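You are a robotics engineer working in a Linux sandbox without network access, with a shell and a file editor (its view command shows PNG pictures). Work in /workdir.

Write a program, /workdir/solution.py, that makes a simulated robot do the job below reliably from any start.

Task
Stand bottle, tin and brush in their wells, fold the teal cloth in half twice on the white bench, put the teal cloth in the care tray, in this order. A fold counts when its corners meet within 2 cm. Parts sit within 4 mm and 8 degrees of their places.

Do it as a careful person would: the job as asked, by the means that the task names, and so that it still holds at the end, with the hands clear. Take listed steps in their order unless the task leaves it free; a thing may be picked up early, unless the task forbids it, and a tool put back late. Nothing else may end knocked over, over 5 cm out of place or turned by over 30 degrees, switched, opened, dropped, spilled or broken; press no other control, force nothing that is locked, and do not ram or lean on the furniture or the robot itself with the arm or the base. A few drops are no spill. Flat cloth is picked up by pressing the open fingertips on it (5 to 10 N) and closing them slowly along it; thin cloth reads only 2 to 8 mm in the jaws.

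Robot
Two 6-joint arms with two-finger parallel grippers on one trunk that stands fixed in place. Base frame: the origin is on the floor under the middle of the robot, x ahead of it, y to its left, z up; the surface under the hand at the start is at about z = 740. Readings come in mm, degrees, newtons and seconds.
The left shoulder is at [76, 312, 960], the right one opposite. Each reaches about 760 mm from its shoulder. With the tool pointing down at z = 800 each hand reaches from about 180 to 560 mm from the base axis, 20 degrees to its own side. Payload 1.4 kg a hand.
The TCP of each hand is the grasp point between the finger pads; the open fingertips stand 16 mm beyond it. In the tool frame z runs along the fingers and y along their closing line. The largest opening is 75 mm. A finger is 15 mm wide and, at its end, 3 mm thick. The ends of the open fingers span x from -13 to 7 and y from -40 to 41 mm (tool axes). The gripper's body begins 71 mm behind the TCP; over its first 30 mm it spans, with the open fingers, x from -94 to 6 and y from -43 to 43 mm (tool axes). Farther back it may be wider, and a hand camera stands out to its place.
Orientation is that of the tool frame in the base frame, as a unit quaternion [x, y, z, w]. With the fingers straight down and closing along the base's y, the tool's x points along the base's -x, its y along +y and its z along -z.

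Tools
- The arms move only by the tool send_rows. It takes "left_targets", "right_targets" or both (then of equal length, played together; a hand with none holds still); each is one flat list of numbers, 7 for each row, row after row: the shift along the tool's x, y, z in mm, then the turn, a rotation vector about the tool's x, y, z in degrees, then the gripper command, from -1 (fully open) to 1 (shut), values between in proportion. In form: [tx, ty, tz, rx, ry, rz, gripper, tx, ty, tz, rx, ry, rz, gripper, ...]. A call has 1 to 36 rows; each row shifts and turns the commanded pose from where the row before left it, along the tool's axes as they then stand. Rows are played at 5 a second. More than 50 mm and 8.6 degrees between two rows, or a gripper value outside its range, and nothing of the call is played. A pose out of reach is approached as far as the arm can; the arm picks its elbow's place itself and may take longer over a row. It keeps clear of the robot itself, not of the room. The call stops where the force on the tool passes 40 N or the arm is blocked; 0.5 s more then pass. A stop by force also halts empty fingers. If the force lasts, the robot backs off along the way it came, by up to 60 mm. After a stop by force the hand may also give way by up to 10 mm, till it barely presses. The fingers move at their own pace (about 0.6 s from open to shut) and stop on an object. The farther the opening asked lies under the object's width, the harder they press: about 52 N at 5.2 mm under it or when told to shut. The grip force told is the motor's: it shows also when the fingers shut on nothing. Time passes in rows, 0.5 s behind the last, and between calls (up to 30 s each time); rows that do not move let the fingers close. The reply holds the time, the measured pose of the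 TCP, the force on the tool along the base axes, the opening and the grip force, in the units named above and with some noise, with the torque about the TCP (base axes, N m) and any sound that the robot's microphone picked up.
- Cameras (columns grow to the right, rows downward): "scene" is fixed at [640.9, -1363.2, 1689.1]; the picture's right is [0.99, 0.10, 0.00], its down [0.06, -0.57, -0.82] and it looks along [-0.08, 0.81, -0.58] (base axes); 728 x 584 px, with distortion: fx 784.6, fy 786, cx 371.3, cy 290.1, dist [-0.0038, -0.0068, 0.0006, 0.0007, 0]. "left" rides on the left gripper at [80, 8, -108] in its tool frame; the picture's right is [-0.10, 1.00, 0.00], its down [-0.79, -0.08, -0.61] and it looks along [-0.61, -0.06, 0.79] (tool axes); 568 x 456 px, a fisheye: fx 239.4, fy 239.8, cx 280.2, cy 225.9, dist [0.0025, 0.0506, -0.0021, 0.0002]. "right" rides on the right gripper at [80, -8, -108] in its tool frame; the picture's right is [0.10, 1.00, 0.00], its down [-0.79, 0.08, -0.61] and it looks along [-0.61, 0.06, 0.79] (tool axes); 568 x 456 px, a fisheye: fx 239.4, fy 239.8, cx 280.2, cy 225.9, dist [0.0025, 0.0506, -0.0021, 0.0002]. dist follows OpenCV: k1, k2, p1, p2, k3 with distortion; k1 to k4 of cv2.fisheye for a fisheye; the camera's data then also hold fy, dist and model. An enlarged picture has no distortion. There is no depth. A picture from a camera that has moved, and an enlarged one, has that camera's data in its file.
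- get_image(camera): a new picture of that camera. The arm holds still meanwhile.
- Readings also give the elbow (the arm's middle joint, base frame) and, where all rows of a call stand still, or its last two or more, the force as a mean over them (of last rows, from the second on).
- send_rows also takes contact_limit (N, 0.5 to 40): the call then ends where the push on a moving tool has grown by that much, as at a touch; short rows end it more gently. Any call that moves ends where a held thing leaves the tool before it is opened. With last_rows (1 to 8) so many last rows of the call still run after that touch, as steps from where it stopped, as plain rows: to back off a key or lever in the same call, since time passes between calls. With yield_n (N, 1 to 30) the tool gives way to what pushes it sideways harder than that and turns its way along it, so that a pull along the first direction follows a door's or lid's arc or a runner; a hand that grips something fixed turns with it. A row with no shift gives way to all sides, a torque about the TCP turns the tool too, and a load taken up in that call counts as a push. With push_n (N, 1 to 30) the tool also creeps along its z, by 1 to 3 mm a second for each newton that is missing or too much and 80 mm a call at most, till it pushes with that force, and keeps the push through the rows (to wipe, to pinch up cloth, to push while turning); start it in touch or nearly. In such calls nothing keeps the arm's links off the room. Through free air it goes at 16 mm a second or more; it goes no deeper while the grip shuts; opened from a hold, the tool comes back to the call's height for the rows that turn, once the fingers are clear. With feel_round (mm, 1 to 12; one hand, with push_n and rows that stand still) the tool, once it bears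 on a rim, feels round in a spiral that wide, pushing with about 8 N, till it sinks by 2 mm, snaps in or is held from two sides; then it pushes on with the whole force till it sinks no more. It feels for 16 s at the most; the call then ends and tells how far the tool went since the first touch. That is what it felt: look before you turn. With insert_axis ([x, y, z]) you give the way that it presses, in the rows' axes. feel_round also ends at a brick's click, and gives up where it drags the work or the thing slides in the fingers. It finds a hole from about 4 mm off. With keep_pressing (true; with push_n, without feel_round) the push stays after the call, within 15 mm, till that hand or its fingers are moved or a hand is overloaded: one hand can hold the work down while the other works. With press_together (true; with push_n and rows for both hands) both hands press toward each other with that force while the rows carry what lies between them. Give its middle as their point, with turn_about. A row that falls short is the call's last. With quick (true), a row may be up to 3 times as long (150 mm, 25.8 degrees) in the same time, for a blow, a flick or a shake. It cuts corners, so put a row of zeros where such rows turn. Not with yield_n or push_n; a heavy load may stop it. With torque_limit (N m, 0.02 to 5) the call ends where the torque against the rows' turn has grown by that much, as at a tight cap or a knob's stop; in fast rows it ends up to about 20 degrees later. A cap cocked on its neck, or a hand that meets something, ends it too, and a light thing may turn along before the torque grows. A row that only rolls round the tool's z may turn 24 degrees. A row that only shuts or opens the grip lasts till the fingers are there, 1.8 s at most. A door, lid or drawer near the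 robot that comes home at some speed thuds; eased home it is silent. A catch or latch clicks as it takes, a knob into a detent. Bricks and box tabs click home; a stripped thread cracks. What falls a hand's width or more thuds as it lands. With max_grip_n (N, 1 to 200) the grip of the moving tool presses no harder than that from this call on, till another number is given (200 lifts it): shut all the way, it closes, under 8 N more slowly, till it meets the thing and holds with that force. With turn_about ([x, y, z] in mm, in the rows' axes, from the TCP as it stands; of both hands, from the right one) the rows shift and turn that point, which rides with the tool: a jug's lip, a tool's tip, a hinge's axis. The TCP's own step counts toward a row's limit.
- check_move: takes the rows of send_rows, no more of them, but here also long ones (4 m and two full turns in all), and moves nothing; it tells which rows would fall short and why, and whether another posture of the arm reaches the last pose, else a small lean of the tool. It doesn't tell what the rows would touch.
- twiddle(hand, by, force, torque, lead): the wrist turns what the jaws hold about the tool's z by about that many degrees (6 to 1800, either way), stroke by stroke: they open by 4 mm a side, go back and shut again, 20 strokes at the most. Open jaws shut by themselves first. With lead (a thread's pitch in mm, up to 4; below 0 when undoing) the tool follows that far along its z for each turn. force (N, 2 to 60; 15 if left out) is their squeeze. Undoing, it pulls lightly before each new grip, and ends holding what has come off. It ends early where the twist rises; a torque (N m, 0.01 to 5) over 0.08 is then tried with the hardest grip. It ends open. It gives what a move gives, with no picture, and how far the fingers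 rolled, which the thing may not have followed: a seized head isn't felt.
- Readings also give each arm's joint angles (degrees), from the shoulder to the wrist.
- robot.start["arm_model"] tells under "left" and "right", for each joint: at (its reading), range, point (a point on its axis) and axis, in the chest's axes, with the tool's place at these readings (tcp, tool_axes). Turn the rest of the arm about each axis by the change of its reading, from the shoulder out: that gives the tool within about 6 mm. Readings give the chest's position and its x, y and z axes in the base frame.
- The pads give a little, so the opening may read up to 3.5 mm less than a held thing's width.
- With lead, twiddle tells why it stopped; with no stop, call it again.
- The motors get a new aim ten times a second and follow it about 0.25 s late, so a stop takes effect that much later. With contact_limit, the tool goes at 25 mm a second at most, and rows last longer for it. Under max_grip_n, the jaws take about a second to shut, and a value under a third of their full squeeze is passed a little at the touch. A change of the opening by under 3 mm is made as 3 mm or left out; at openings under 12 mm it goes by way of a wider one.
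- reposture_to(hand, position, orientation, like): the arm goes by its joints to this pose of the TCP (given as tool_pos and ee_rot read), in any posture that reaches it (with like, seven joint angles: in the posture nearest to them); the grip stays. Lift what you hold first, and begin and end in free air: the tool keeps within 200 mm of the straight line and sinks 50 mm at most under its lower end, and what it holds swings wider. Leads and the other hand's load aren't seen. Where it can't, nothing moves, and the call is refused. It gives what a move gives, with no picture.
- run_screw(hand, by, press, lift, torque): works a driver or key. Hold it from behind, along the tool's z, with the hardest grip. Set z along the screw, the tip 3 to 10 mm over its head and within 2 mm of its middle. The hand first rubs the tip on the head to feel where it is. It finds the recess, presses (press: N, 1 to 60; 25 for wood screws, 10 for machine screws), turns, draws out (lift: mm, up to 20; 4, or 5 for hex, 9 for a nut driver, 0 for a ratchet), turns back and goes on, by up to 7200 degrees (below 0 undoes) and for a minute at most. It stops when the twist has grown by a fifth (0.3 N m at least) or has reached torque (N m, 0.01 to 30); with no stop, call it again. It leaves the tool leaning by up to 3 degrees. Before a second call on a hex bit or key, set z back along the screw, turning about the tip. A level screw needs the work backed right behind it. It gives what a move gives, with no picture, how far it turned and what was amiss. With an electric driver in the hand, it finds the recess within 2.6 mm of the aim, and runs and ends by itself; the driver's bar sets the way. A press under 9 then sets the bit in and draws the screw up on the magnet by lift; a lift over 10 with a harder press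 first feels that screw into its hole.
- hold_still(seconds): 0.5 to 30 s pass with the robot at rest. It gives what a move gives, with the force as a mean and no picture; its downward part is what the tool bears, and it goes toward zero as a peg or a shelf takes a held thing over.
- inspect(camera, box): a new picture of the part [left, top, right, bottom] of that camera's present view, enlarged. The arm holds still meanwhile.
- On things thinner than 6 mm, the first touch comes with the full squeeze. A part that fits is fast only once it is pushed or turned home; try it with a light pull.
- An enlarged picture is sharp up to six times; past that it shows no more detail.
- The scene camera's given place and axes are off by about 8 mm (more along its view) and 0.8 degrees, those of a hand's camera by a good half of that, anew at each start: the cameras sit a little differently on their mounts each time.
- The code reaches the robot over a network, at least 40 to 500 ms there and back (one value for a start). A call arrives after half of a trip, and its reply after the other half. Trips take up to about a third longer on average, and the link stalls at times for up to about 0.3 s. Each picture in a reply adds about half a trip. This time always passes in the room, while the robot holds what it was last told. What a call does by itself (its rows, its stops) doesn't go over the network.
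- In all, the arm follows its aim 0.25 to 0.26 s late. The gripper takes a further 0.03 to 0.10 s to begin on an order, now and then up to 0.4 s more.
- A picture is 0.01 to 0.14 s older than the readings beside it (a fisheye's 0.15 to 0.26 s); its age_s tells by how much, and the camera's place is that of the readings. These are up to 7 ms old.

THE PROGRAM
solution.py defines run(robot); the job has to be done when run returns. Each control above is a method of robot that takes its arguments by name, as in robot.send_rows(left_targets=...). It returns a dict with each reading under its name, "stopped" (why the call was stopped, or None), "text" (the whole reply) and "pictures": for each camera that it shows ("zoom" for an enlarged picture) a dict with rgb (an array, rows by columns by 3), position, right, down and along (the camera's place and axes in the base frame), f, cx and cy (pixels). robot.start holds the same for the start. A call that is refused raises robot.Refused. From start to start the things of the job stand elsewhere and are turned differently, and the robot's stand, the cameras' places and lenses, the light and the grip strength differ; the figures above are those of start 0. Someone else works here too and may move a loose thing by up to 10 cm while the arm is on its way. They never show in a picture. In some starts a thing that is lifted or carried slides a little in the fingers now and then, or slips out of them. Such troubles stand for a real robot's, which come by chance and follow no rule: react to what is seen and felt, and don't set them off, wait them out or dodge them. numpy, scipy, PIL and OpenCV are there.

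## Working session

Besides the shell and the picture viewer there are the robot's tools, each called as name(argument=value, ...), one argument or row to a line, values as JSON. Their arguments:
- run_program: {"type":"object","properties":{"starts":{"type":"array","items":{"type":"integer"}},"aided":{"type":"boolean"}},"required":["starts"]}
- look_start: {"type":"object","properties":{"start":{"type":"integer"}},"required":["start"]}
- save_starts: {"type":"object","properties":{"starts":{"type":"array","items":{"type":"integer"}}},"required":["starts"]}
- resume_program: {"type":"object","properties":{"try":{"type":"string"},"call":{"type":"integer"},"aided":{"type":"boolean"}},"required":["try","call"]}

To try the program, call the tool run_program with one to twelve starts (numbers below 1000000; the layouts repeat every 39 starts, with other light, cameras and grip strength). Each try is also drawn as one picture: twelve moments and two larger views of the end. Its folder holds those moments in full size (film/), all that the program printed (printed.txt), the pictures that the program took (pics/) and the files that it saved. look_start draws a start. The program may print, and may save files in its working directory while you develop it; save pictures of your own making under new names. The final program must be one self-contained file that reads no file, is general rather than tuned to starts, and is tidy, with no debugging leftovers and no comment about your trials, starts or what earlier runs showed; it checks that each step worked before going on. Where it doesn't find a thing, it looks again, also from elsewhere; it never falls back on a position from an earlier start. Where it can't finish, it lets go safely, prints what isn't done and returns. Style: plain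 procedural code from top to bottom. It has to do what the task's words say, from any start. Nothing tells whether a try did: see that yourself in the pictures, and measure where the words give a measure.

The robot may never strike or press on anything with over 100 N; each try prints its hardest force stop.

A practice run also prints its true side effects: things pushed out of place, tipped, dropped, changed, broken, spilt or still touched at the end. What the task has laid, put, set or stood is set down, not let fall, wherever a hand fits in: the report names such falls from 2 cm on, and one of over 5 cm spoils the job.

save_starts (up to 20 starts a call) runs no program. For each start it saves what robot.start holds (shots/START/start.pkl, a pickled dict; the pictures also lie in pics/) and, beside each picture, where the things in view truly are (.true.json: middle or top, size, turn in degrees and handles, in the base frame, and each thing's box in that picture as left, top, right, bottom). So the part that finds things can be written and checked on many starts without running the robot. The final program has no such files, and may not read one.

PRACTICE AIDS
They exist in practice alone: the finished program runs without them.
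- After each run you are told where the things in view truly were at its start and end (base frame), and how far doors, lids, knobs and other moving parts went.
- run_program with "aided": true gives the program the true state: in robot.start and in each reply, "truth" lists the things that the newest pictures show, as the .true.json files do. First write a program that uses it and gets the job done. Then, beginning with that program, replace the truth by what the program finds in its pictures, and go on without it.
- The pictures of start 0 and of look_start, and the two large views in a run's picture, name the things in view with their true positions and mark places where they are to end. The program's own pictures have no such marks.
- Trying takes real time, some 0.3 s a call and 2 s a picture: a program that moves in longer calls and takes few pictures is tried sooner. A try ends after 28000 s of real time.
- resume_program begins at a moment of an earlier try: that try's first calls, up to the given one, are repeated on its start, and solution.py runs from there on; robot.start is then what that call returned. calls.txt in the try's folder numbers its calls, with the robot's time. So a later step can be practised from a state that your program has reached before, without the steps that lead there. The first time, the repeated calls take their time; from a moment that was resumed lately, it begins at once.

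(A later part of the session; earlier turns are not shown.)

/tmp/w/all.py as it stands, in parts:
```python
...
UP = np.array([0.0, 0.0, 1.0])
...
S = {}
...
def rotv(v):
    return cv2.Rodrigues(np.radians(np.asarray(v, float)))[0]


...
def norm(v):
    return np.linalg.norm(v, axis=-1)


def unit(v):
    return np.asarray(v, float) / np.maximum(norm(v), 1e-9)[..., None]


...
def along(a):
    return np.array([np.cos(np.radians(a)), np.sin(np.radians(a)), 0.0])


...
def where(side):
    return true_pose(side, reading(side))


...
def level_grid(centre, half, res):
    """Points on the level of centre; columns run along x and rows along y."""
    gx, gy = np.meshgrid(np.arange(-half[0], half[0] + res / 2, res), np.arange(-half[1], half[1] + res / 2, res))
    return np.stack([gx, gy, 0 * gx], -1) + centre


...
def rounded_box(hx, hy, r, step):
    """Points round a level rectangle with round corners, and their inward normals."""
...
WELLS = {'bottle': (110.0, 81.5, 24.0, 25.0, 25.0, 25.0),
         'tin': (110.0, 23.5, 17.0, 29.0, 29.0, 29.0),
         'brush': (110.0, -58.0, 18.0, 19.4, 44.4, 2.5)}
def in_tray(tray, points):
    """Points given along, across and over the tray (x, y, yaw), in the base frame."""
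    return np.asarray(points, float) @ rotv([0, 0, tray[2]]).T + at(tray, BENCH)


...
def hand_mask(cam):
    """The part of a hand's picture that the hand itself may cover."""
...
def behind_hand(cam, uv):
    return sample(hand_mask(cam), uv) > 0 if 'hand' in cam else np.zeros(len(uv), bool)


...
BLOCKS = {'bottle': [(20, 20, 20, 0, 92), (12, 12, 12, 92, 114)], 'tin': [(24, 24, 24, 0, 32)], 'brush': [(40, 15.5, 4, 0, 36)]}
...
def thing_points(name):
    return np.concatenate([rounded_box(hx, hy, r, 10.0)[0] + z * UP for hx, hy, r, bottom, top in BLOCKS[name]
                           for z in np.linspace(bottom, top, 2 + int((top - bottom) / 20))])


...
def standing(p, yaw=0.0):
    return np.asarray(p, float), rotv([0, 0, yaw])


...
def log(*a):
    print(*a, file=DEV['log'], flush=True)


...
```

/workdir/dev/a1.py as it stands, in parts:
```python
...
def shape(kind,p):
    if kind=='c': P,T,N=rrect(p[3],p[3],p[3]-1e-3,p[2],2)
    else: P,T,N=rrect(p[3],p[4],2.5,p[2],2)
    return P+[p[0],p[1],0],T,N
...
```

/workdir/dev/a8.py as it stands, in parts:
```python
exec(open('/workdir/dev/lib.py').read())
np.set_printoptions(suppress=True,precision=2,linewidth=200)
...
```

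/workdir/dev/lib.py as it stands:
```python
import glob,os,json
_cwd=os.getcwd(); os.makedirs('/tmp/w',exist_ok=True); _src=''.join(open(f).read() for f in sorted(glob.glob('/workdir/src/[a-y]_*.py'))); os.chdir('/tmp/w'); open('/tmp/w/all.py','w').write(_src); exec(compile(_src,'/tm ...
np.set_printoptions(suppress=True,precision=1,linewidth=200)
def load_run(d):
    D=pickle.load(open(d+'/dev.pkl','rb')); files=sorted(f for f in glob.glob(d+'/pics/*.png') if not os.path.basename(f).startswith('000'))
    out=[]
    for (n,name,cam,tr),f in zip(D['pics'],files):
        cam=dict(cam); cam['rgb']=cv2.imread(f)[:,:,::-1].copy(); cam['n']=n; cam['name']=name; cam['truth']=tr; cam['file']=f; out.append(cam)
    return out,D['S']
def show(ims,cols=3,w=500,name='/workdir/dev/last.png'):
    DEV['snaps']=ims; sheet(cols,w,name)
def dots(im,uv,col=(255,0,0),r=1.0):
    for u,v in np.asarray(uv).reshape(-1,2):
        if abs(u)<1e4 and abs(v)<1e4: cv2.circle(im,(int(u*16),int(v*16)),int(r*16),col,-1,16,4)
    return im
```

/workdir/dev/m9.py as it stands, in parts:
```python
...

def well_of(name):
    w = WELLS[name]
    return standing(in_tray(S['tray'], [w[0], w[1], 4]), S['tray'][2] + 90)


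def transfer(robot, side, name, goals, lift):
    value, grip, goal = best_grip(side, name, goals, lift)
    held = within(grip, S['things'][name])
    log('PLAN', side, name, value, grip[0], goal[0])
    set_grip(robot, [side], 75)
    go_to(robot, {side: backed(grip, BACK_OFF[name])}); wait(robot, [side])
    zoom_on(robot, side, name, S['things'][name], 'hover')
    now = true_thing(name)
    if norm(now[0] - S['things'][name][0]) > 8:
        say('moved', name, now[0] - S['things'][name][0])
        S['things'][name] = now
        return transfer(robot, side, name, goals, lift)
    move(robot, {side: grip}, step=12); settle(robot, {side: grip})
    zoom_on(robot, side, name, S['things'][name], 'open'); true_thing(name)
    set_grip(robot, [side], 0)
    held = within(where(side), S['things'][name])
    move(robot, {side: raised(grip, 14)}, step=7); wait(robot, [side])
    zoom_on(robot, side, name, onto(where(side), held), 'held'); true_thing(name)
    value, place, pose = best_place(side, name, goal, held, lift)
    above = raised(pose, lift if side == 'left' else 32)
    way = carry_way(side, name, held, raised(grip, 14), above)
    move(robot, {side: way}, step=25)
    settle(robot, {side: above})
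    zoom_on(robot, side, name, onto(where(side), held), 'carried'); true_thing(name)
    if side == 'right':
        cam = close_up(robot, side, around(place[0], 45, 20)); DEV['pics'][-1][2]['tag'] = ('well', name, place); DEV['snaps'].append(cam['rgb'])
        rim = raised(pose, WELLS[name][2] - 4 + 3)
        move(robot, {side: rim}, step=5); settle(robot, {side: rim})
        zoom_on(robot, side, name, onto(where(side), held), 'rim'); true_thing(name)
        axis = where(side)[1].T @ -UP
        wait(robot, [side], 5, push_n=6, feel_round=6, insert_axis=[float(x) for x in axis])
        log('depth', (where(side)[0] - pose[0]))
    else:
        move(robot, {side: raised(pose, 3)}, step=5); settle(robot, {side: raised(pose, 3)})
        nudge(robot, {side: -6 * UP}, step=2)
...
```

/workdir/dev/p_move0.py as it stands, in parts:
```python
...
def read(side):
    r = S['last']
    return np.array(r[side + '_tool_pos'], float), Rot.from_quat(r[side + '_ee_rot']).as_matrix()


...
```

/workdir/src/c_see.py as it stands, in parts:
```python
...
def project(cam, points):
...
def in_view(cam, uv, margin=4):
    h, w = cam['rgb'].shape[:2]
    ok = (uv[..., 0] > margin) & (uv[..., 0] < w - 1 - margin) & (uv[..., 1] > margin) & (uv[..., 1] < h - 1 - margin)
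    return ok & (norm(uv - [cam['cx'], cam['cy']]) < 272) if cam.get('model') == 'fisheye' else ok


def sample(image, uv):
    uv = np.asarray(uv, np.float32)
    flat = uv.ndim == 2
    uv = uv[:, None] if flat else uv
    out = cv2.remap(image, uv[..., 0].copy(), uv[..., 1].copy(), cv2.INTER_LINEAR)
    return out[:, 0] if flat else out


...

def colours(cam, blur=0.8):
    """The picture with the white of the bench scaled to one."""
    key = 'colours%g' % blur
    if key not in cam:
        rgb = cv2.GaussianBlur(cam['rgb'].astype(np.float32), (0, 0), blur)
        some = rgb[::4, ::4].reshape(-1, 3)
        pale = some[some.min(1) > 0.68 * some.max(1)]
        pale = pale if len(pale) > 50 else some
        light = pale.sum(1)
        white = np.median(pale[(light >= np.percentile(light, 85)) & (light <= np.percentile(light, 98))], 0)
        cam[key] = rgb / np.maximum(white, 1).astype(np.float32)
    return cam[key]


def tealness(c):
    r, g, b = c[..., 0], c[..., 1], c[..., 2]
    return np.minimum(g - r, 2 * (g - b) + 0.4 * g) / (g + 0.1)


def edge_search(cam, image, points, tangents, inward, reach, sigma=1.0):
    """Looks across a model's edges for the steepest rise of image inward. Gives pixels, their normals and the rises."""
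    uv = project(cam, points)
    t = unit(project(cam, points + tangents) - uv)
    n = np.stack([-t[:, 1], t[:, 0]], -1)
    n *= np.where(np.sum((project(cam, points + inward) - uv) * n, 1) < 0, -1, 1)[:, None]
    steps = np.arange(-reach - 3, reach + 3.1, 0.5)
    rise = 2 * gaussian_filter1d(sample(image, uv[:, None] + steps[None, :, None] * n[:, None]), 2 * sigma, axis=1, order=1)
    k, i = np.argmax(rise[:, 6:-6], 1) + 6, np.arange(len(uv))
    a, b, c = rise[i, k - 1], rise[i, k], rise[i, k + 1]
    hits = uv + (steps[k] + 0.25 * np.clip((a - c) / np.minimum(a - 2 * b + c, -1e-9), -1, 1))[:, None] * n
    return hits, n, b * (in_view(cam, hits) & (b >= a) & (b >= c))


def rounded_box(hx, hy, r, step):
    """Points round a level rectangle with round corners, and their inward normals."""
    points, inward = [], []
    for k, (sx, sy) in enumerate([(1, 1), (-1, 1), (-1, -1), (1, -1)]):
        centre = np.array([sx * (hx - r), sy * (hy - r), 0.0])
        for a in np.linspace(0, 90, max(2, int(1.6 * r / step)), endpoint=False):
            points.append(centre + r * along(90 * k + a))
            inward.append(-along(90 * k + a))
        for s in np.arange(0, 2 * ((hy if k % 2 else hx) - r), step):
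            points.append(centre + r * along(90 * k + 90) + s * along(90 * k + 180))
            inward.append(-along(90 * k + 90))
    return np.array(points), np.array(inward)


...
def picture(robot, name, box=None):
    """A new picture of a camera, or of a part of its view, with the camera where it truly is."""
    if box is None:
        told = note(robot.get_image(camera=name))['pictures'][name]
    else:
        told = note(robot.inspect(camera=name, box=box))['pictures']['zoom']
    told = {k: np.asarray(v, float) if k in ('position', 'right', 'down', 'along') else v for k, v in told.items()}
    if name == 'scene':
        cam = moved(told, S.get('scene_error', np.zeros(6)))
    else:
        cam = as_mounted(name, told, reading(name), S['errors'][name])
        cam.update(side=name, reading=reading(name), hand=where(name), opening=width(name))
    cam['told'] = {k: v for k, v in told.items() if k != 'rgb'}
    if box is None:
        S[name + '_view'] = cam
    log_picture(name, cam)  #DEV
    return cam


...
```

View /workdir/dev/last.png

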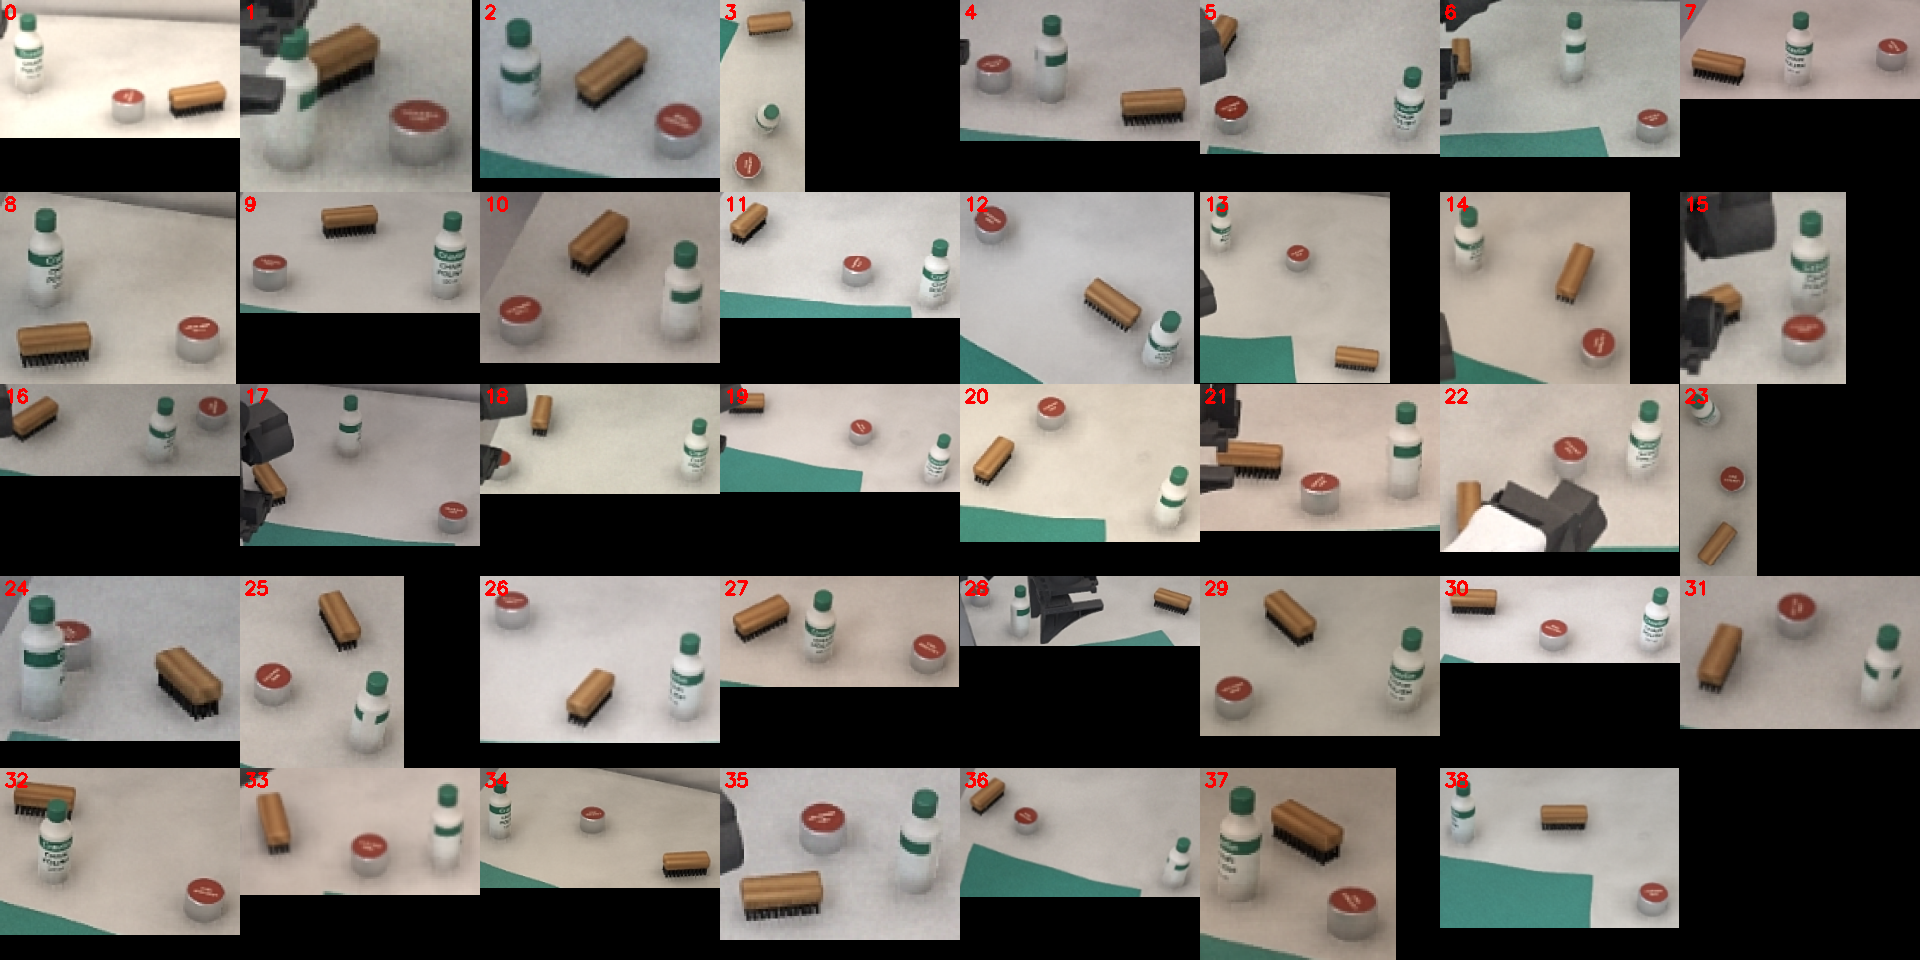

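```bash
cd /workdir; python3 - <<'E'
s=open('/workdir/src/c_see.py').read()
old=s[s.index("def colours(cam"):s.index("def tealness")]
new='''def white_of(cam):
    """The colour of the bench in a picture."""
    if 'white' not in cam:
        some = cv2.GaussianBlur(cam['rgb'], (0, 0), 0.8)[::4, ::4].reshape(-1, 3).astype(np.float32)
        pale = some[some.min(1) > 0.68 * some.max(1)]
        pale = pale if len(pale) > 50 else some
        light = pale.sum(1)
        cam['white'] = np.maximum(np.median(pale[(light >= np.percentile(light, 85)) & (light <= np.percentile(light, 98))], 0), 1)
    return cam['white']


def colours(cam):
    """The picture with the white of the bench scaled to one."""
    if 'colours' not in cam:
        cam['colours'] = cv2.GaussianBlur(cam['rgb'].astype(np.float32), (0, 0), 0.8) / white_of(cam)
    return cam['colours']


'''
s=s.replace(old,new)
old=s[s.index("def edge_search"):s.index("def rounded_box")]
new='''def steepest(cam, image, uv, n, reach, either=False):
    """Looks from pixels along their normals for the steepest rise of image. Gives the pixels found and the rises."""
    steps = np.arange(-reach - 3, reach + 3.1, 0.5)
    rise = 2 * gaussian_filter1d(sample(image, uv[:, None] + steps[None, :, None] * n[:, None]), 2, axis=1, order=1)
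    rise = np.abs(rise) if either else rise
    k, i = np.argmax(rise[:, 6:-6], 1) + 6, np.arange(len(uv))
    a, b, c = rise[i, k - 1], rise[i, k], rise[i, k + 1]
    hits = uv + (steps[k] + 0.25 * np.clip((a - c) / np.minimum(a - 2 * b + c, -1e-9), -1, 1))[:, None] * n
    return hits, b * (in_view(cam, hits) & (b >= a) & (b >= c))


def edge_search(cam, image, points, tangents, inward, reach):
    """Looks across a model's edges for the steepest rise of image inward. Gives pixels, their normals and the rises."""
    uv = project(cam, points)
    t = unit(project(cam, points + tangents) - uv)
    n = np.stack([-t[:, 1], t[:, 0]], -1)
    n *= np.where(np.sum((project(cam, points + inward) - uv) * n, 1) < 0, -1, 1)[:, None]
    hits, rise = steepest(cam, image, uv, n, reach)
    return hits, n, rise


'''
s=s.replace(old,new)
s=s.replace("""        S[name + '_view'] = cam
""","""        S[name + '_view'] = cam
    elif name != 'scene':
        cam['white'] = white_of(S[name + '_view'])
""")
open('/workdir/src/c_see.py','w').write(s)
s=open('/workdir/dev/lib.py').read()
s=s.replace("cam['file']=f; out.append(cam)","cam['file']=f\n        if 'model' not in cam and name!='scene' and 'white' not in cam: cam['white']=white_of([c for c in out if c['name']==name and 'model' in c][-1])\n        out.append(cam)")
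open('/workdir/dev/lib.py','w').write(s)
E
cat > src/e_things.py <<'E'


# ---------------------------------------------------------------- bottle, tin, brush and their wells in pictures

def lathe(profile):
    return np.array([r * along(a) + z * UP for r, z in profile for a in range(0, 360, 6)])


def brush_back(hx=40.0, hy=15.4, bottom=16.0, top=36.0, r=4.5, draft=0.8):
    ball = [np.cos(np.radians(e)) * along(a) + np.sin(np.radians(e)) * UP for a in range(0, 360, 15) for e in range(-90, 91, 15)]
    middles = [[sx * (hx - r), sy * (hy - r - less), z] for sx in (-1, 1) for sy in (-1, 1) for z, less in ((bottom + r, draft), (top - r, 0))]
    return (np.array(middles)[:, None] + r * np.array(ball)).reshape(-1, 3)


def share(c, i, j):
    return (c[..., i] - c[..., j]) / (c[..., i] + c[..., j] + 0.06)


def lid_shade(c):
    return share(c, 0, 1)


def wood_shade(c):
    return share(c, 0, 2)


def cap_shade(c):
    return 0.5 * share(c, 1, 0) - 0.6 * np.sqrt(c[..., 2])


def body_shade(c):
    return np.sqrt(c[..., 0])


# The parts of each thing that stand out: their points, what rises toward their inside, and up to which height their outline shows.
PARTS = {'bottle': [(lathe([(12.0, 95.0), (12.0, 113.0), (11.0, 114.0)]), cap_shade, 200), (lathe([(20.0, 0.0), (20.0, 72.0)]), body_shade, 71)],
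         'tin': [(lathe([(22.3, 32.0)]), lid_shade, 200)],
         'brush': [(brush_back(), wood_shade, 200)]}


def mark_of(name, c):
    """The pixels that have the colour of a thing's first part."""
    red_green, green_blue = share(c, 0, 1), share(c, 1, 2)
    if name == 'tin':
        return (red_green > 0.13) & (red_green > 1.6 * green_blue)
    if name == 'brush':
        return (green_blue > 0.11) & (red_green > 0.06) & (red_green < 1.6 * green_blue)
    return (red_green < -0.12) & (green_blue > 0.058)


def silhouette(cam, pose, points, count=90):
    """Points on the outline of a convex part, in its own frame, with their pixels and inward normals."""
    uv = project(cam, points @ pose[1].T + pose[0])
    hull = cv2.convexHull(uv.astype(np.float32), returnPoints=False)[:, 0]
    hull = np.r_[hull, hull[0]]
    run = np.r_[0, np.cumsum(norm(np.diff(uv[hull], axis=0)))]
    marks = np.linspace(0, run[-1], count, endpoint=False)
    local = np.stack([np.interp(marks, run, points[hull, i]) for i in range(3)], -1)
    uv = project(cam, local @ pose[1].T + pose[0])
    t = unit(np.roll(uv, -1, 0) - np.roll(uv, 1, 0))
    n = np.stack([-t[:, 1], t[:, 0]], -1)
    return local, uv, n * np.sign(np.sum((uv.mean(0) - uv) * n))


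def shifted(pose, x, axes, pivot):
    """The pose shifted by x[:3] and turned about pivot by x[3:], both along axes."""
    turn = rotv(axes @ x[3:])
    return pivot + turn @ (pose[0] - pivot) + axes @ x[:3], turn @ pose[1]


def fit_edges(cam, pose, search, spread, axes, pivot, reaches):
    """Fits a pose to the edges that search finds. Gives it and the share of the edges in view that agree."""
    scale = cam['f'] / norm(pivot - cam['position'])
    x, agree = np.zeros(6), 0.0

    def misfit(x):
        p, R = shifted(pose, x, axes, pivot)
        return np.r_[np.sum((project(cam, local @ R.T + p) - hits) * n, 1) / blur, 2 * x / spread]
    for reach in reaches:
        local, hits, n, sought = search(shifted(pose, x, axes, pivot), max(reach * scale, 1.5))
        if len(local) < 15:
            return pose, 0.0
        blur = max(0.5, reach * scale / 4)
        fit = least_squares(misfit, x, loss=robust(len(local)), x_scale=spread, max_nfev=20)
        x, agree = fit.x, np.sum(np.abs(fit.fun[:-6]) < 2) / sought
    return shifted(pose, x, axes, pivot), agree


def robust(count):
    """A loss that forgives outliers among the first residuals, but not among the rest."""
    def loss(z):
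        out = np.array([np.log1p(z), 1 / (1 + z), -1 / (1 + z) ** 2])
        out[:, count:] = z[count:], np.ones(len(z) - count), np.zeros(len(z) - count)
        return out
    return loss


def fit_thing(cam, name, pose, spread, axes=np.eye(3), pivot=None, reaches=(5, 3, 1.5, 0.8), parts=None):
    shades = [shade(colours(cam)) for _, shade, _ in parts or PARTS[name]]

    def search(pose, reach):
        found, sought = [], 30
        for (points, shade, top), image in zip(parts or PARTS[name], shades):
            local, uv, n = silhouette(cam, pose, points)
            hits, rise = steepest(cam, image, uv, n, reach, either=shade is body_shade)
            shown = (local[:, 2] < top) & in_view(cam, uv) & ~behind_hand(cam, uv)
            ok = shown & (rise > 0.014)
            found.append((local[ok], hits[ok], n[ok]))
            sought += max(shown.sum() - 30 / len(shades), 0)
        return (*(np.concatenate(column) for column in zip(*found)), sought)
    pivot = pose[0] + 0.5 * BLOCKS[name][-1][4] * pose[1][:, 2] if pivot is None else pivot
    return fit_edges(cam, pose, search, np.asarray(spread, float), axes, pivot, reaches)
E
cat > dev/a9.py <<'E'
exec(open('/workdir/dev/lib.py').read())
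NAMES={'bottle':'polish bottle','tin':'wax tin','brush':'upholstery brush'}
def tagged(runs):
    out=[]
    for d in runs:
        cams,S0=load_run(d); R,a,b=S0['T']
        for c in cams:
            if 'tag' in c:
                t=c['truth'].get(NAMES[c['tag'][1]]); c['S']=S0; c['run']=d[-2:]
                c['true']=(np.array(t['centre'])-a)@R.T+b if t else None; c['t']=t
                out.append(c)
    return out
def overlay(c,name,pose,parts=None):
    im=(255*(c['rgb']/255.)**0.7).astype(np.uint8)
    for pts,sh,top in parts or PARTS[name]:
        l,uv,n=silhouette(c,pose,pts); dots(im,uv[l[:,2]<top],(255,255,0),1.2)
    return im
if __name__=='__main__':
  T=tagged(['/workdir/runs/017_start0','/workdir/runs/017_start26'])
  ims=[]
  for c in T:
    tag,name,pose=c['tag']
    if tag=='well': continue
    p,ag=fit_thing(c,name,pose,[5,5,4,4,4,4])
    h=BLOCKS[name][-1][4]/2
    print(c['run'],c['name'][0],name,tag,'agree %.2f'%ag,'err',p[0]+h*p[1][:,2]-c['true'],'tilt',np.degrees(p[1][:2,2]),c['t']['tilt'])
    if tag in('hover','carried') and c['run']=='t0': ims.append(overlay(c,name,p))
  show(ims,4,480)
E
python3 dev/a9.py
```

```text
t0 l bottle hover agree 0.85 err [ 2.1  2.2 -4.9] tilt [ 0.8 -0.8] 0
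t0 l bottle open agree 0.77 err [-0.1 -0.1 -1.1] tilt [ 0.2 -0.7] 0
t0 l bottle held agree 0.90 err [ 0.   0.5 -1.7] tilt [ 1.2 -0.6] 1
t0 l bottle carried agree 0.92 err [ 0.8 -2.9  1.2] tilt [-0.3 -0.7] 1
t0 l bottle down agree 0.91 err [ 0.6 -2.9  0.8] tilt [-0.5 -0.5] 1
t0 r bottle hover agree 0.76 err [ 2.4  4.5 -3.2] tilt [1.1 0.7] 0
t0 r bottle open agree 0.71 err [0.8 2.2 0.9] tilt [0.4 0.2] 0
t0 r bottle held agree 0.80 err [0.4 3.6 1.8] tilt [1.5 1. ] 1
t0 r bottle carried agree 0.86 err [2.  1.1 1.3] tilt [ 0.7 -0.2] 1
t0 r bottle rim agree 0.86 err [2.3 1.5 1.3] tilt [ 0.7 -0.4] 1
t0 r bottle down agree 0.73 err [ 2.8  1.1 -0.6] tilt [ 1.4 -0.6] 1
t0 l tin hover agree 1.00 err [ 1.5  0.4 -2.8] tilt [-0.1 -0.5] 0
t0 l tin open agree 1.00 err [ 1.4 -0.2 -1.9] tilt [-0.1 -0.5] 0
t0 l tin held agree 1.00 err [ 1.6 -0.1 -1.6] tilt [ 0.7 -0.5] 1
t0 l tin carried agree 0.72 err [-3.2  2.   5.4] tilt [2.9 0.6] 1
t0 l tin down agree 0.73 err [-3.7  1.7  5.9] tilt [2.8 0.7] 1
t0 r tin hover agree 1.00 err [ 0.7  3.4 -2. ] tilt [0.  0.1] 0
t0 r tin open agree 0.99 err [ 0.5  3.7 -0.8] tilt [0.1 0.1] 0
t0 r tin held agree 0.99 err [-0.3  2.  -0.1] tilt [0.2 0.5] 0
t0 r tin carried agree 0.93 err [1.2 2.6 0.8] tilt [0.4 0.1] 0
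t0 r tin rim agree 0.97 err [ 0.9  2.8 -0.8] tilt [-0.4  0.5] 0
t0 r tin down agree 1.00 err [ 0.7  5.4 -2.6] tilt [-0.5  0.4] 1
t0 l brush hover agree 0.92 err [-0.2  0.7 -0.7] tilt [-0.1 -0.6] 0
t0 l brush open agree 0.91 err [0.2 2.2 0.2] tilt [-0.1 -0.9] 0
t0 l brush held agree 0.86 err [-0.7  2.4  0.3] tilt [ 1. -1.] 1
t0 l brush carried agree 0.83 err [-0.5 -2.7  2.5] tilt [-0.  -0.7] 1
t0 l brush down agree 0.84 err [ 0.5 -1.8  1.5] tilt [-0.  -0.5] 1
t0 r brush hover agree 0.97 err [0.1 2.  1.4] tilt [ 1.7 -0.9] 0
t0 r brush open agree 0.93 err [0.7 1.6 0.6] tilt [0.8 0.4] 0
t0 r brush held agree 0.85 err [0.3 0.8 0.3] tilt [0.7 0.4] 0
t0 r brush carried agree 0.74 err [ 1.8 -1.3  1.8] tilt [-7.1  2.4] 6
t0 r brush rim agree 0.91 err [ 1.3 -1.6  2.7] tilt [-5.6  3. ] 6
t0 r brush down agree 0.87 err [ 0.4 -1.8 -0.5] tilt [-9.   2.6] 9
26 l bottle hover agree 0.74 err [ 3.7  0.7 -1.2] tilt [ 1.2 -0.4] 0
26 l bottle open agree 0.88 err [ 2.  -0.4  1.8] tilt [-0.3 -0.3] 0
26 l bottle held agree 0.88 err [2.3 0.8 3. ] tilt [ 1.3 -0.2] 1
26 l bottle carried agree 0.88 err [ 0.  -1.1  1.6] tilt [-0.1  0.3] 0
26 l bottle down agree 0.88 err [-0.3 -1.4  1.2] tilt [-0.6  0.5] 1
26 r bottle hover agree 0.76 err [ 2.3  4.2 -2.3] tilt [1.4 1.1] 0
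26 r bottle open agree 0.77 err [0.7 2.8 0.3] tilt [0.7 0.4] 0
26 r bottle held agree 0.82 err [1.3 2.9 1.1] tilt [3.  1.4] 2
26 r bottle carried agree 0.85 err [1.9 1.1 1.5] tilt [ 1.1 -0.3] 1
26 r bottle rim agree 0.88 err [2.5 1.9 1.1] tilt [ 1.3 -0.2] 1
26 r bottle down agree 0.75 err [2.7 2.7 1. ] tilt [0.4 1.4] 1
26 l tin hover agree 1.00 err [ 0.5  3.3 -1.2] tilt [ 0.2 -0.5] 0
26 l tin open agree 1.00 err [ 0.3  3.6 -0.3] tilt [ 0.2 -0.6] 0
26 l tin held agree 1.00 err [0.3 3.4 0.8] tilt [ 1.1 -0.1] 1
26 l tin carried agree 0.94 err [-0.1 -2.   2.4] tilt [-0.1  0.1] 0
26 l tin down agree 0.94 err [-0.6 -1.4  1.3] tilt [-0.5  0.5] 1
26 r tin hover agree 1.00 err [ 1.1  3.8 -1.5] tilt [ 0.5 -0.1] 0
26 r tin open agree 0.99 err [ 0.4  3.5 -0.4] tilt [ 0.5 -0.1] 0
26 r tin held agree 0.96 err [0.7 2.9 0.5] tilt [1.7 1. ] 2
26 r tin carried agree 0.99 err [-0.  -0.4  0.4] tilt [1.1 0.1] 1
26 r tin rim agree 0.80 err [ 0.2 -0.4  0.7] tilt [1.1 0.2] 1
26 r tin down agree 0.52 err [ 0.7 -3.  -3.6] tilt [-2.6  0.2] 3
26 l brush hover agree 0.93 err [ 0.3  0.2 -0.1] tilt [ 0.1 -0.2] 0
26 l brush open agree 0.92 err [-0.3  2.4 -0.2] tilt [ 0.2 -0.6] 0
26 l brush held agree 0.86 err [1.  1.1 0.3] tilt [ 0.8 -0.4] 1
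26 l brush carried agree 0.86 err [-0.1 -3.   1.4] tilt [-0. -0.] 0
26 l brush down agree 0.82 err [ 1.3  0.3 -0.9] tilt [-0.6  0.5] 1
26 r brush hover agree 0.91 err [0.4 1.5 1.5] tilt [0.1 0.1] 0
26 r brush open agree 0.89 err [-0.2  1.9  1. ] tilt [-0.1  0.2] 0
26 r brush held agree 0.87 err [-0.4  1.1  2.1] tilt [0.1 0.2] 0
26 r brush carried agree 0.87 err [ 0.4 -2.4 -0.9] tilt [-16.    0.7] 16
26 r brush rim agree 0.82 err [ 0.4 -0.2 -2. ] tilt [-18.1   0.7] 19
26 r brush down agree 0.79 err [ 0.6 -0.2 -0.4] tilt [-20.3   0.6] 20
```

View /workdir/dev/last.png

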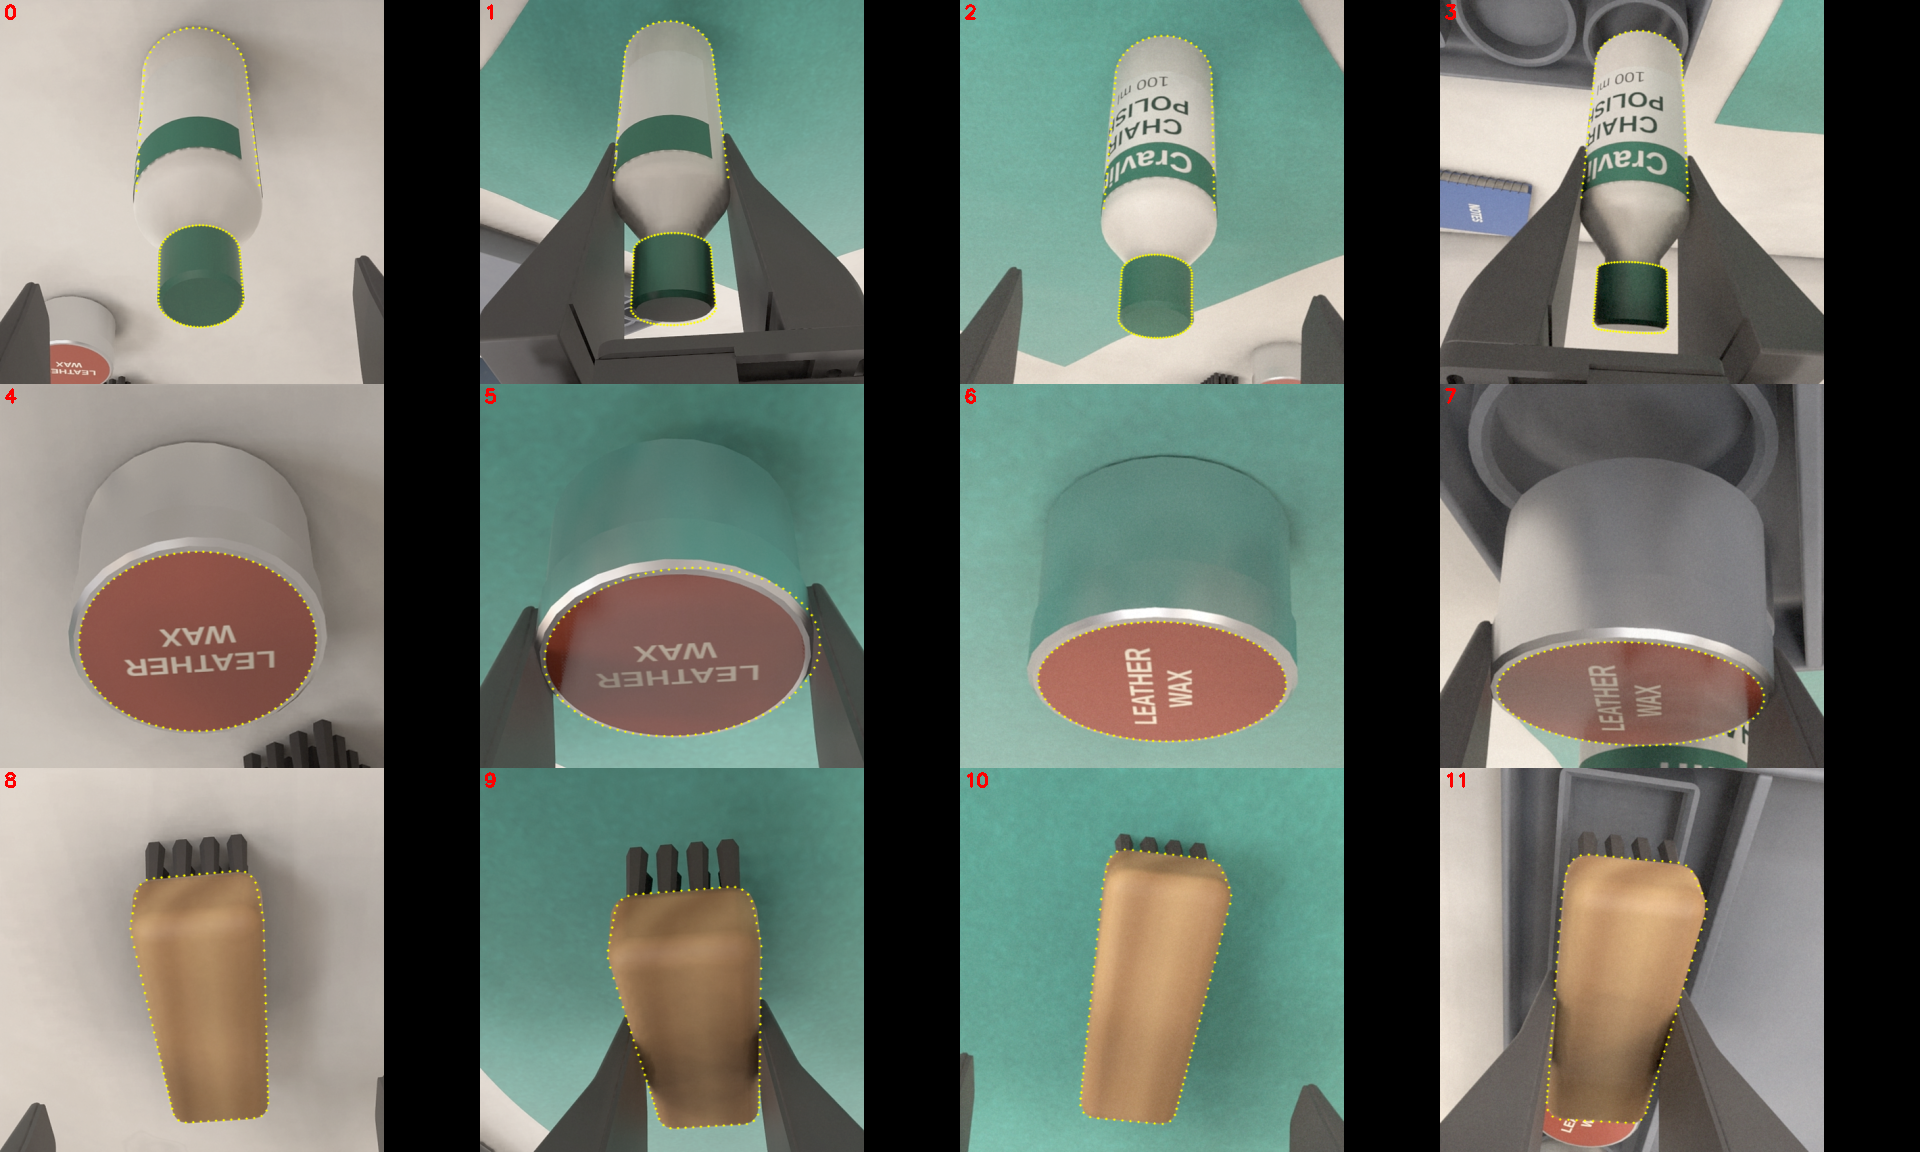

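```bash
cd /workdir; python3 - <<'E'
s=open('/workdir/src/e_things.py').read()
s=s.replace("""    return share(c, 0, 1)


def wood_shade(c):
    return share(c, 0, 2)""","""    return np.sqrt(np.maximum(share(c, 0, 1), 0.0) + 0.03)


def wood_shade(c):
    return np.maximum(share(c, 0, 2), 0.0)""")
s+='''

def well_of(name):
    """The pose of a thing that stands in its well."""
    return standing(in_tray(S['tray'], [*WELLS[name][:2], 4.0]), S['tray'][2] + 90)


def covers(cam, name, pose):
    """The part of a picture that a thing at pose covers."""
    mask = np.zeros(cam['rgb'].shape[:2], np.uint8)
    uv = project(cam, (thing_points(name) * [1.06, 1.06, 1.02] - 0.5 * UP) @ pose[1].T + pose[0])
    return cv2.fillConvexPoly(mask, cv2.convexHull(np.round(uv).astype(np.int32)), 1)


def fit_well(cam, name, hidden, span=9.0):
    """The pose of a well from the light ridge of its rim, and the share of the rim that agrees."""
    height, hy, hx, r = WELLS[name][2:]
    wall, pose = RIM_WIDTH[name], well_of(name)
    rim, inward = rounded_box(hx, hy, r, 2.5)
    rim = rim + (height - 4) * UP
    light = np.log(cv2.GaussianBlur(colours(cam).mean(2), (0, 0), 0.8) + 0.03)
    hidden = hidden | hand_mask(cam)

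    def shows(uv):
        return in_view(cam, uv) & (sample(hidden, uv) == 0)
    shifts = level_grid(np.zeros(3), (span, span), 0.75).reshape(-1, 1, 3)
    uv = [project(cam, (rim + inward * d) @ pose[1].T + pose[0] + shifts) for d in (-1.2, wall / 2, wall + 1.2)]
    ridge = np.clip(sample(light, uv[1]) - np.maximum(sample(light, uv[0]), sample(light, uv[2])), -0.1, 0.1)
    pose = pose[0] + shifts[np.argmax(np.sum(ridge * shows(uv[0]) * shows(uv[2]), 1)), 0], pose[1]
    local, toward = np.r_[rim, rim + inward * wall], np.r_[inward, -inward]

    def search(pose, reach):
        points = local @ pose[1].T + pose[0]
        hits, n, rise = edge_search(cam, light, points, np.cross(toward, UP) @ pose[1].T, toward @ pose[1].T, reach)
        shown = shows(project(cam, points))
        ok = shown & (rise > 0.008)
        return local[ok], hits[ok], n[ok], max(shown.sum(), 50)
    return fit_edges(cam, pose, search, np.array([4, 4, 3, 0.7, 0.7, 2.0]), np.eye(3), pose[0] + (height - 4) * UP, (1.5, 1.0, 0.6))
'''
s=s.replace("def lathe(","RIM_WIDTH = {'bottle': 3.0, 'tin': 3.0, 'brush': 2.4}\n\n\ndef lathe(")
open('/workdir/src/e_things.py','w').write(s)
E
cat > dev/a10.py <<'E'
__name__='x'
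exec(open('/workdir/dev/a9.py').read())
T=tagged(['/workdir/runs/017_start0','/workdir/runs/017_start26','/workdir/runs/017_start36'])
np.set_printoptions(precision=2)
# shape refinement
def refine(name,make,x0,sp):
    x=np.array(x0,float); cs=[c for c in T if c['tag'][1]==name and c['tag'][0] in('hover','open','held','carried') and c['run']!='36']
    for it in range(2):
        poses=[fit_thing(c,name,c['tag'][2],[5,5,4,4,4,4],parts=make(x)) for c in cs]
        data=[]
        for c,(p,ag) in zip(cs,poses):
            rows=[]
            for k,(pts,sh,top) in enumerate(make(x)):
                l,uv,n=silhouette(c,p,pts); h,rise=steepest(c,sh(colours(c)),uv,n,5,either=sh is body_shade)
                ok=(l[:,2]<top)&~behind_hand(c,uv)&(rise>.014)
                # sensitivity of the outline to the shape
                J=[]
                for j in range(len(x)):
                    u2=project(c,make(x+np.eye(len(x))[j]*.3)[k][0]@p[1].T+p[0]); u1=project(c,pts@p[1].T+p[0])
                    J.append(((u2@n.T).min(0)-(u1@n.T).min(0))/.3)
                piv=p[0]+20*p[1][:,2]
                for j in range(6):
                    q=shifted(p,np.eye(6)[j]*.1,np.eye(3),piv); J.append(np.sum((project(c,l@q[1].T+q[0])-uv)*n,1)/.1)
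                rows.append(np.c_[np.array(J).T,np.sum((h-uv)*n,1)][ok])
            data.append(np.concatenate(rows))
        m=len(x); A=np.zeros((sum(map(len,data)),m+6*len(data))); b=np.concatenate([d[:,-1] for d in data]); i=0
        for k,d in enumerate(data): A[i:i+len(d),:m]=d[:,:m]; A[i:i+len(d),m+6*k:m+6*k+6]=d[:,m:-1]; i+=len(d)
        w=np.ones(len(b)); P=np.diag(np.r_[1/np.array(sp),np.full(6*len(data),.3)])**2
        for _ in range(8):
            z=np.linalg.solve(A.T@(A*w[:,None])+P,A.T@(w*b)); r=A@z-b; w=1/(1+(r/.5)**2)
        x=x+z[:m]; print(name,x,'med',np.median(abs(r)),'agree',np.mean([a for p,a in poses]))
refine('bottle',lambda x:[(lathe([(x[0],x[1]),(x[0],x[2]-x[3]),(x[0]-x[3],x[2])]),cap_shade,200),(lathe([(x[4]-x[5],0),(x[4],x[5]),(x[4],72.0)]),body_shade,71)],[12,95,114,1,20,.5],[1,1,.005,1,1,1])
refine('brush',lambda x:[(brush_back(x[0],x[1],x[2],36,x[3],x[4]),wood_shade,200)],[40,15.4,16,4.5,.8],[.005,1,1,1,1])
ims=[]
for i,c in enumerate(T):
    tag,name,pose=c['tag']
    if tag!='well': continue
    S.update(tray=c['S']['tray']); prev=T[i-1]
    hp,ag0=fit_thing(prev,name,prev['tag'][2],[5,5,4,4,4,4])
    p,ag=fit_well(c,name,covers(c,name,hp))
    R,a,b=c['S']['T']; tt=c['truth']['care tray']; tw=np.array(tt['centre'])+rotv([0,0,tt['yaw']+90])@np.r_[WELLS[name][:2],-8]; tw=(tw-a)@R.T+b
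    ei=hp[0]+BLOCKS[name][-1][4]/2*hp[1][:,2]-prev['true']
    print(c['run'],name,'agree %.2f'%ag,'err well',p[0]-tw,'err item',ei,'diff',p[0]-tw-ei,'view',unit(p[0]-c['position']),np.degrees(p[1][:2,2]))
    im=(255*(c['rgb']/255.)**0.6).astype(np.uint8); h,hy,hx,r=WELLS[name][2:]; rim,inw=rounded_box(hx,hy,r,2.5)
    for d in (0,RIM_WIDTH[name]): dots(im,project(c,(rim+inw*d+(h-4)*UP)@p[1].T+p[0]),(255,255,0),1)
    ims.append(im)
show(ims[:6],3,640)
E
python3 dev/a10.py
```

```text
bottle [ 11.84  96.03 114.     1.44  20.31   0.9 ] med 0.14945407574470204 agree 0.8377677012294675
bottle [ 11.8   96.12 114.     1.33  20.32   1.  ] med 0.14061061601687316 agree 0.9313458605080609
brush [40.   15.27 16.82  5.27  0.18] med 0.18120472179883335 agree 0.8897403276140885
brush [40.   15.23 16.32  5.29  0.11] med 0.16807942316530483 agree 0.9782614143782996
t0 bottle agree 0.61 err well [0.22 0.57 1.14] err item [2.   1.1  1.35] diff [-1.78 -0.54 -0.21] view [ 0.6   0.07 -0.8 ] [-0.04  0.41]
t0 tin agree 0.60 err well [ 0.78  0.78 -0.25] err item [1.5  2.95 0.49] diff [-0.73 -2.18 -0.75] view [ 0.19  0.71 -0.68] [-0.06  0.15]
t0 brush agree 0.41 err well [ 7.16 -0.37 -1.09] err item [ 1.84 -1.19  1.7 ] diff [ 5.32  0.82 -2.79] view [ 0.03  0.45 -0.89] [0.23 0.1 ]
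26 bottle agree 0.58 err well [0.13 0.1  1.35] err item [1.89 1.07 1.5 ] diff [-1.76 -0.97 -0.15] view [ 0.66  0.21 -0.72] [0.07 0.25]
26 tin agree 0.57 err well [ 0.05 -1.41 -0.89] err item [0.69 0.41 0.17] diff [-0.64 -1.81 -1.06] view [ 0.41  0.72 -0.57] [ 0.12 -0.01]
26 brush agree 0.19 err well [21.62 26.76 -1.06] err item [ 0.52 -2.29 -1.05] diff [21.11 29.04 -0.01] view [ 0.1   0.57 -0.82] [-0.12 -0.  ]
36 bottle agree 0.64 err well [ 0.12 -0.16  1.07] err item [0.63 0.05 1.48] diff [-0.51 -0.2  -0.4 ] view [ 0.59  0.07 -0.8 ] [-0.15  0.35]
36 tin agree 0.56 err well [-0.48 -0.55 -0.96] err item [ 0.46 -0.61 -6.18] diff [-0.94  0.06  5.21] view [ 0.38  0.66 -0.65] [0.03 0.02]
36 brush agree 0.51 err well [-0.11 10.67 -0.57] err item [1.41 0.03 1.4 ] diff [-1.51 10.63 -1.97] view [ 0.02  0.31 -0.95] [-0.04  0.  ]
```

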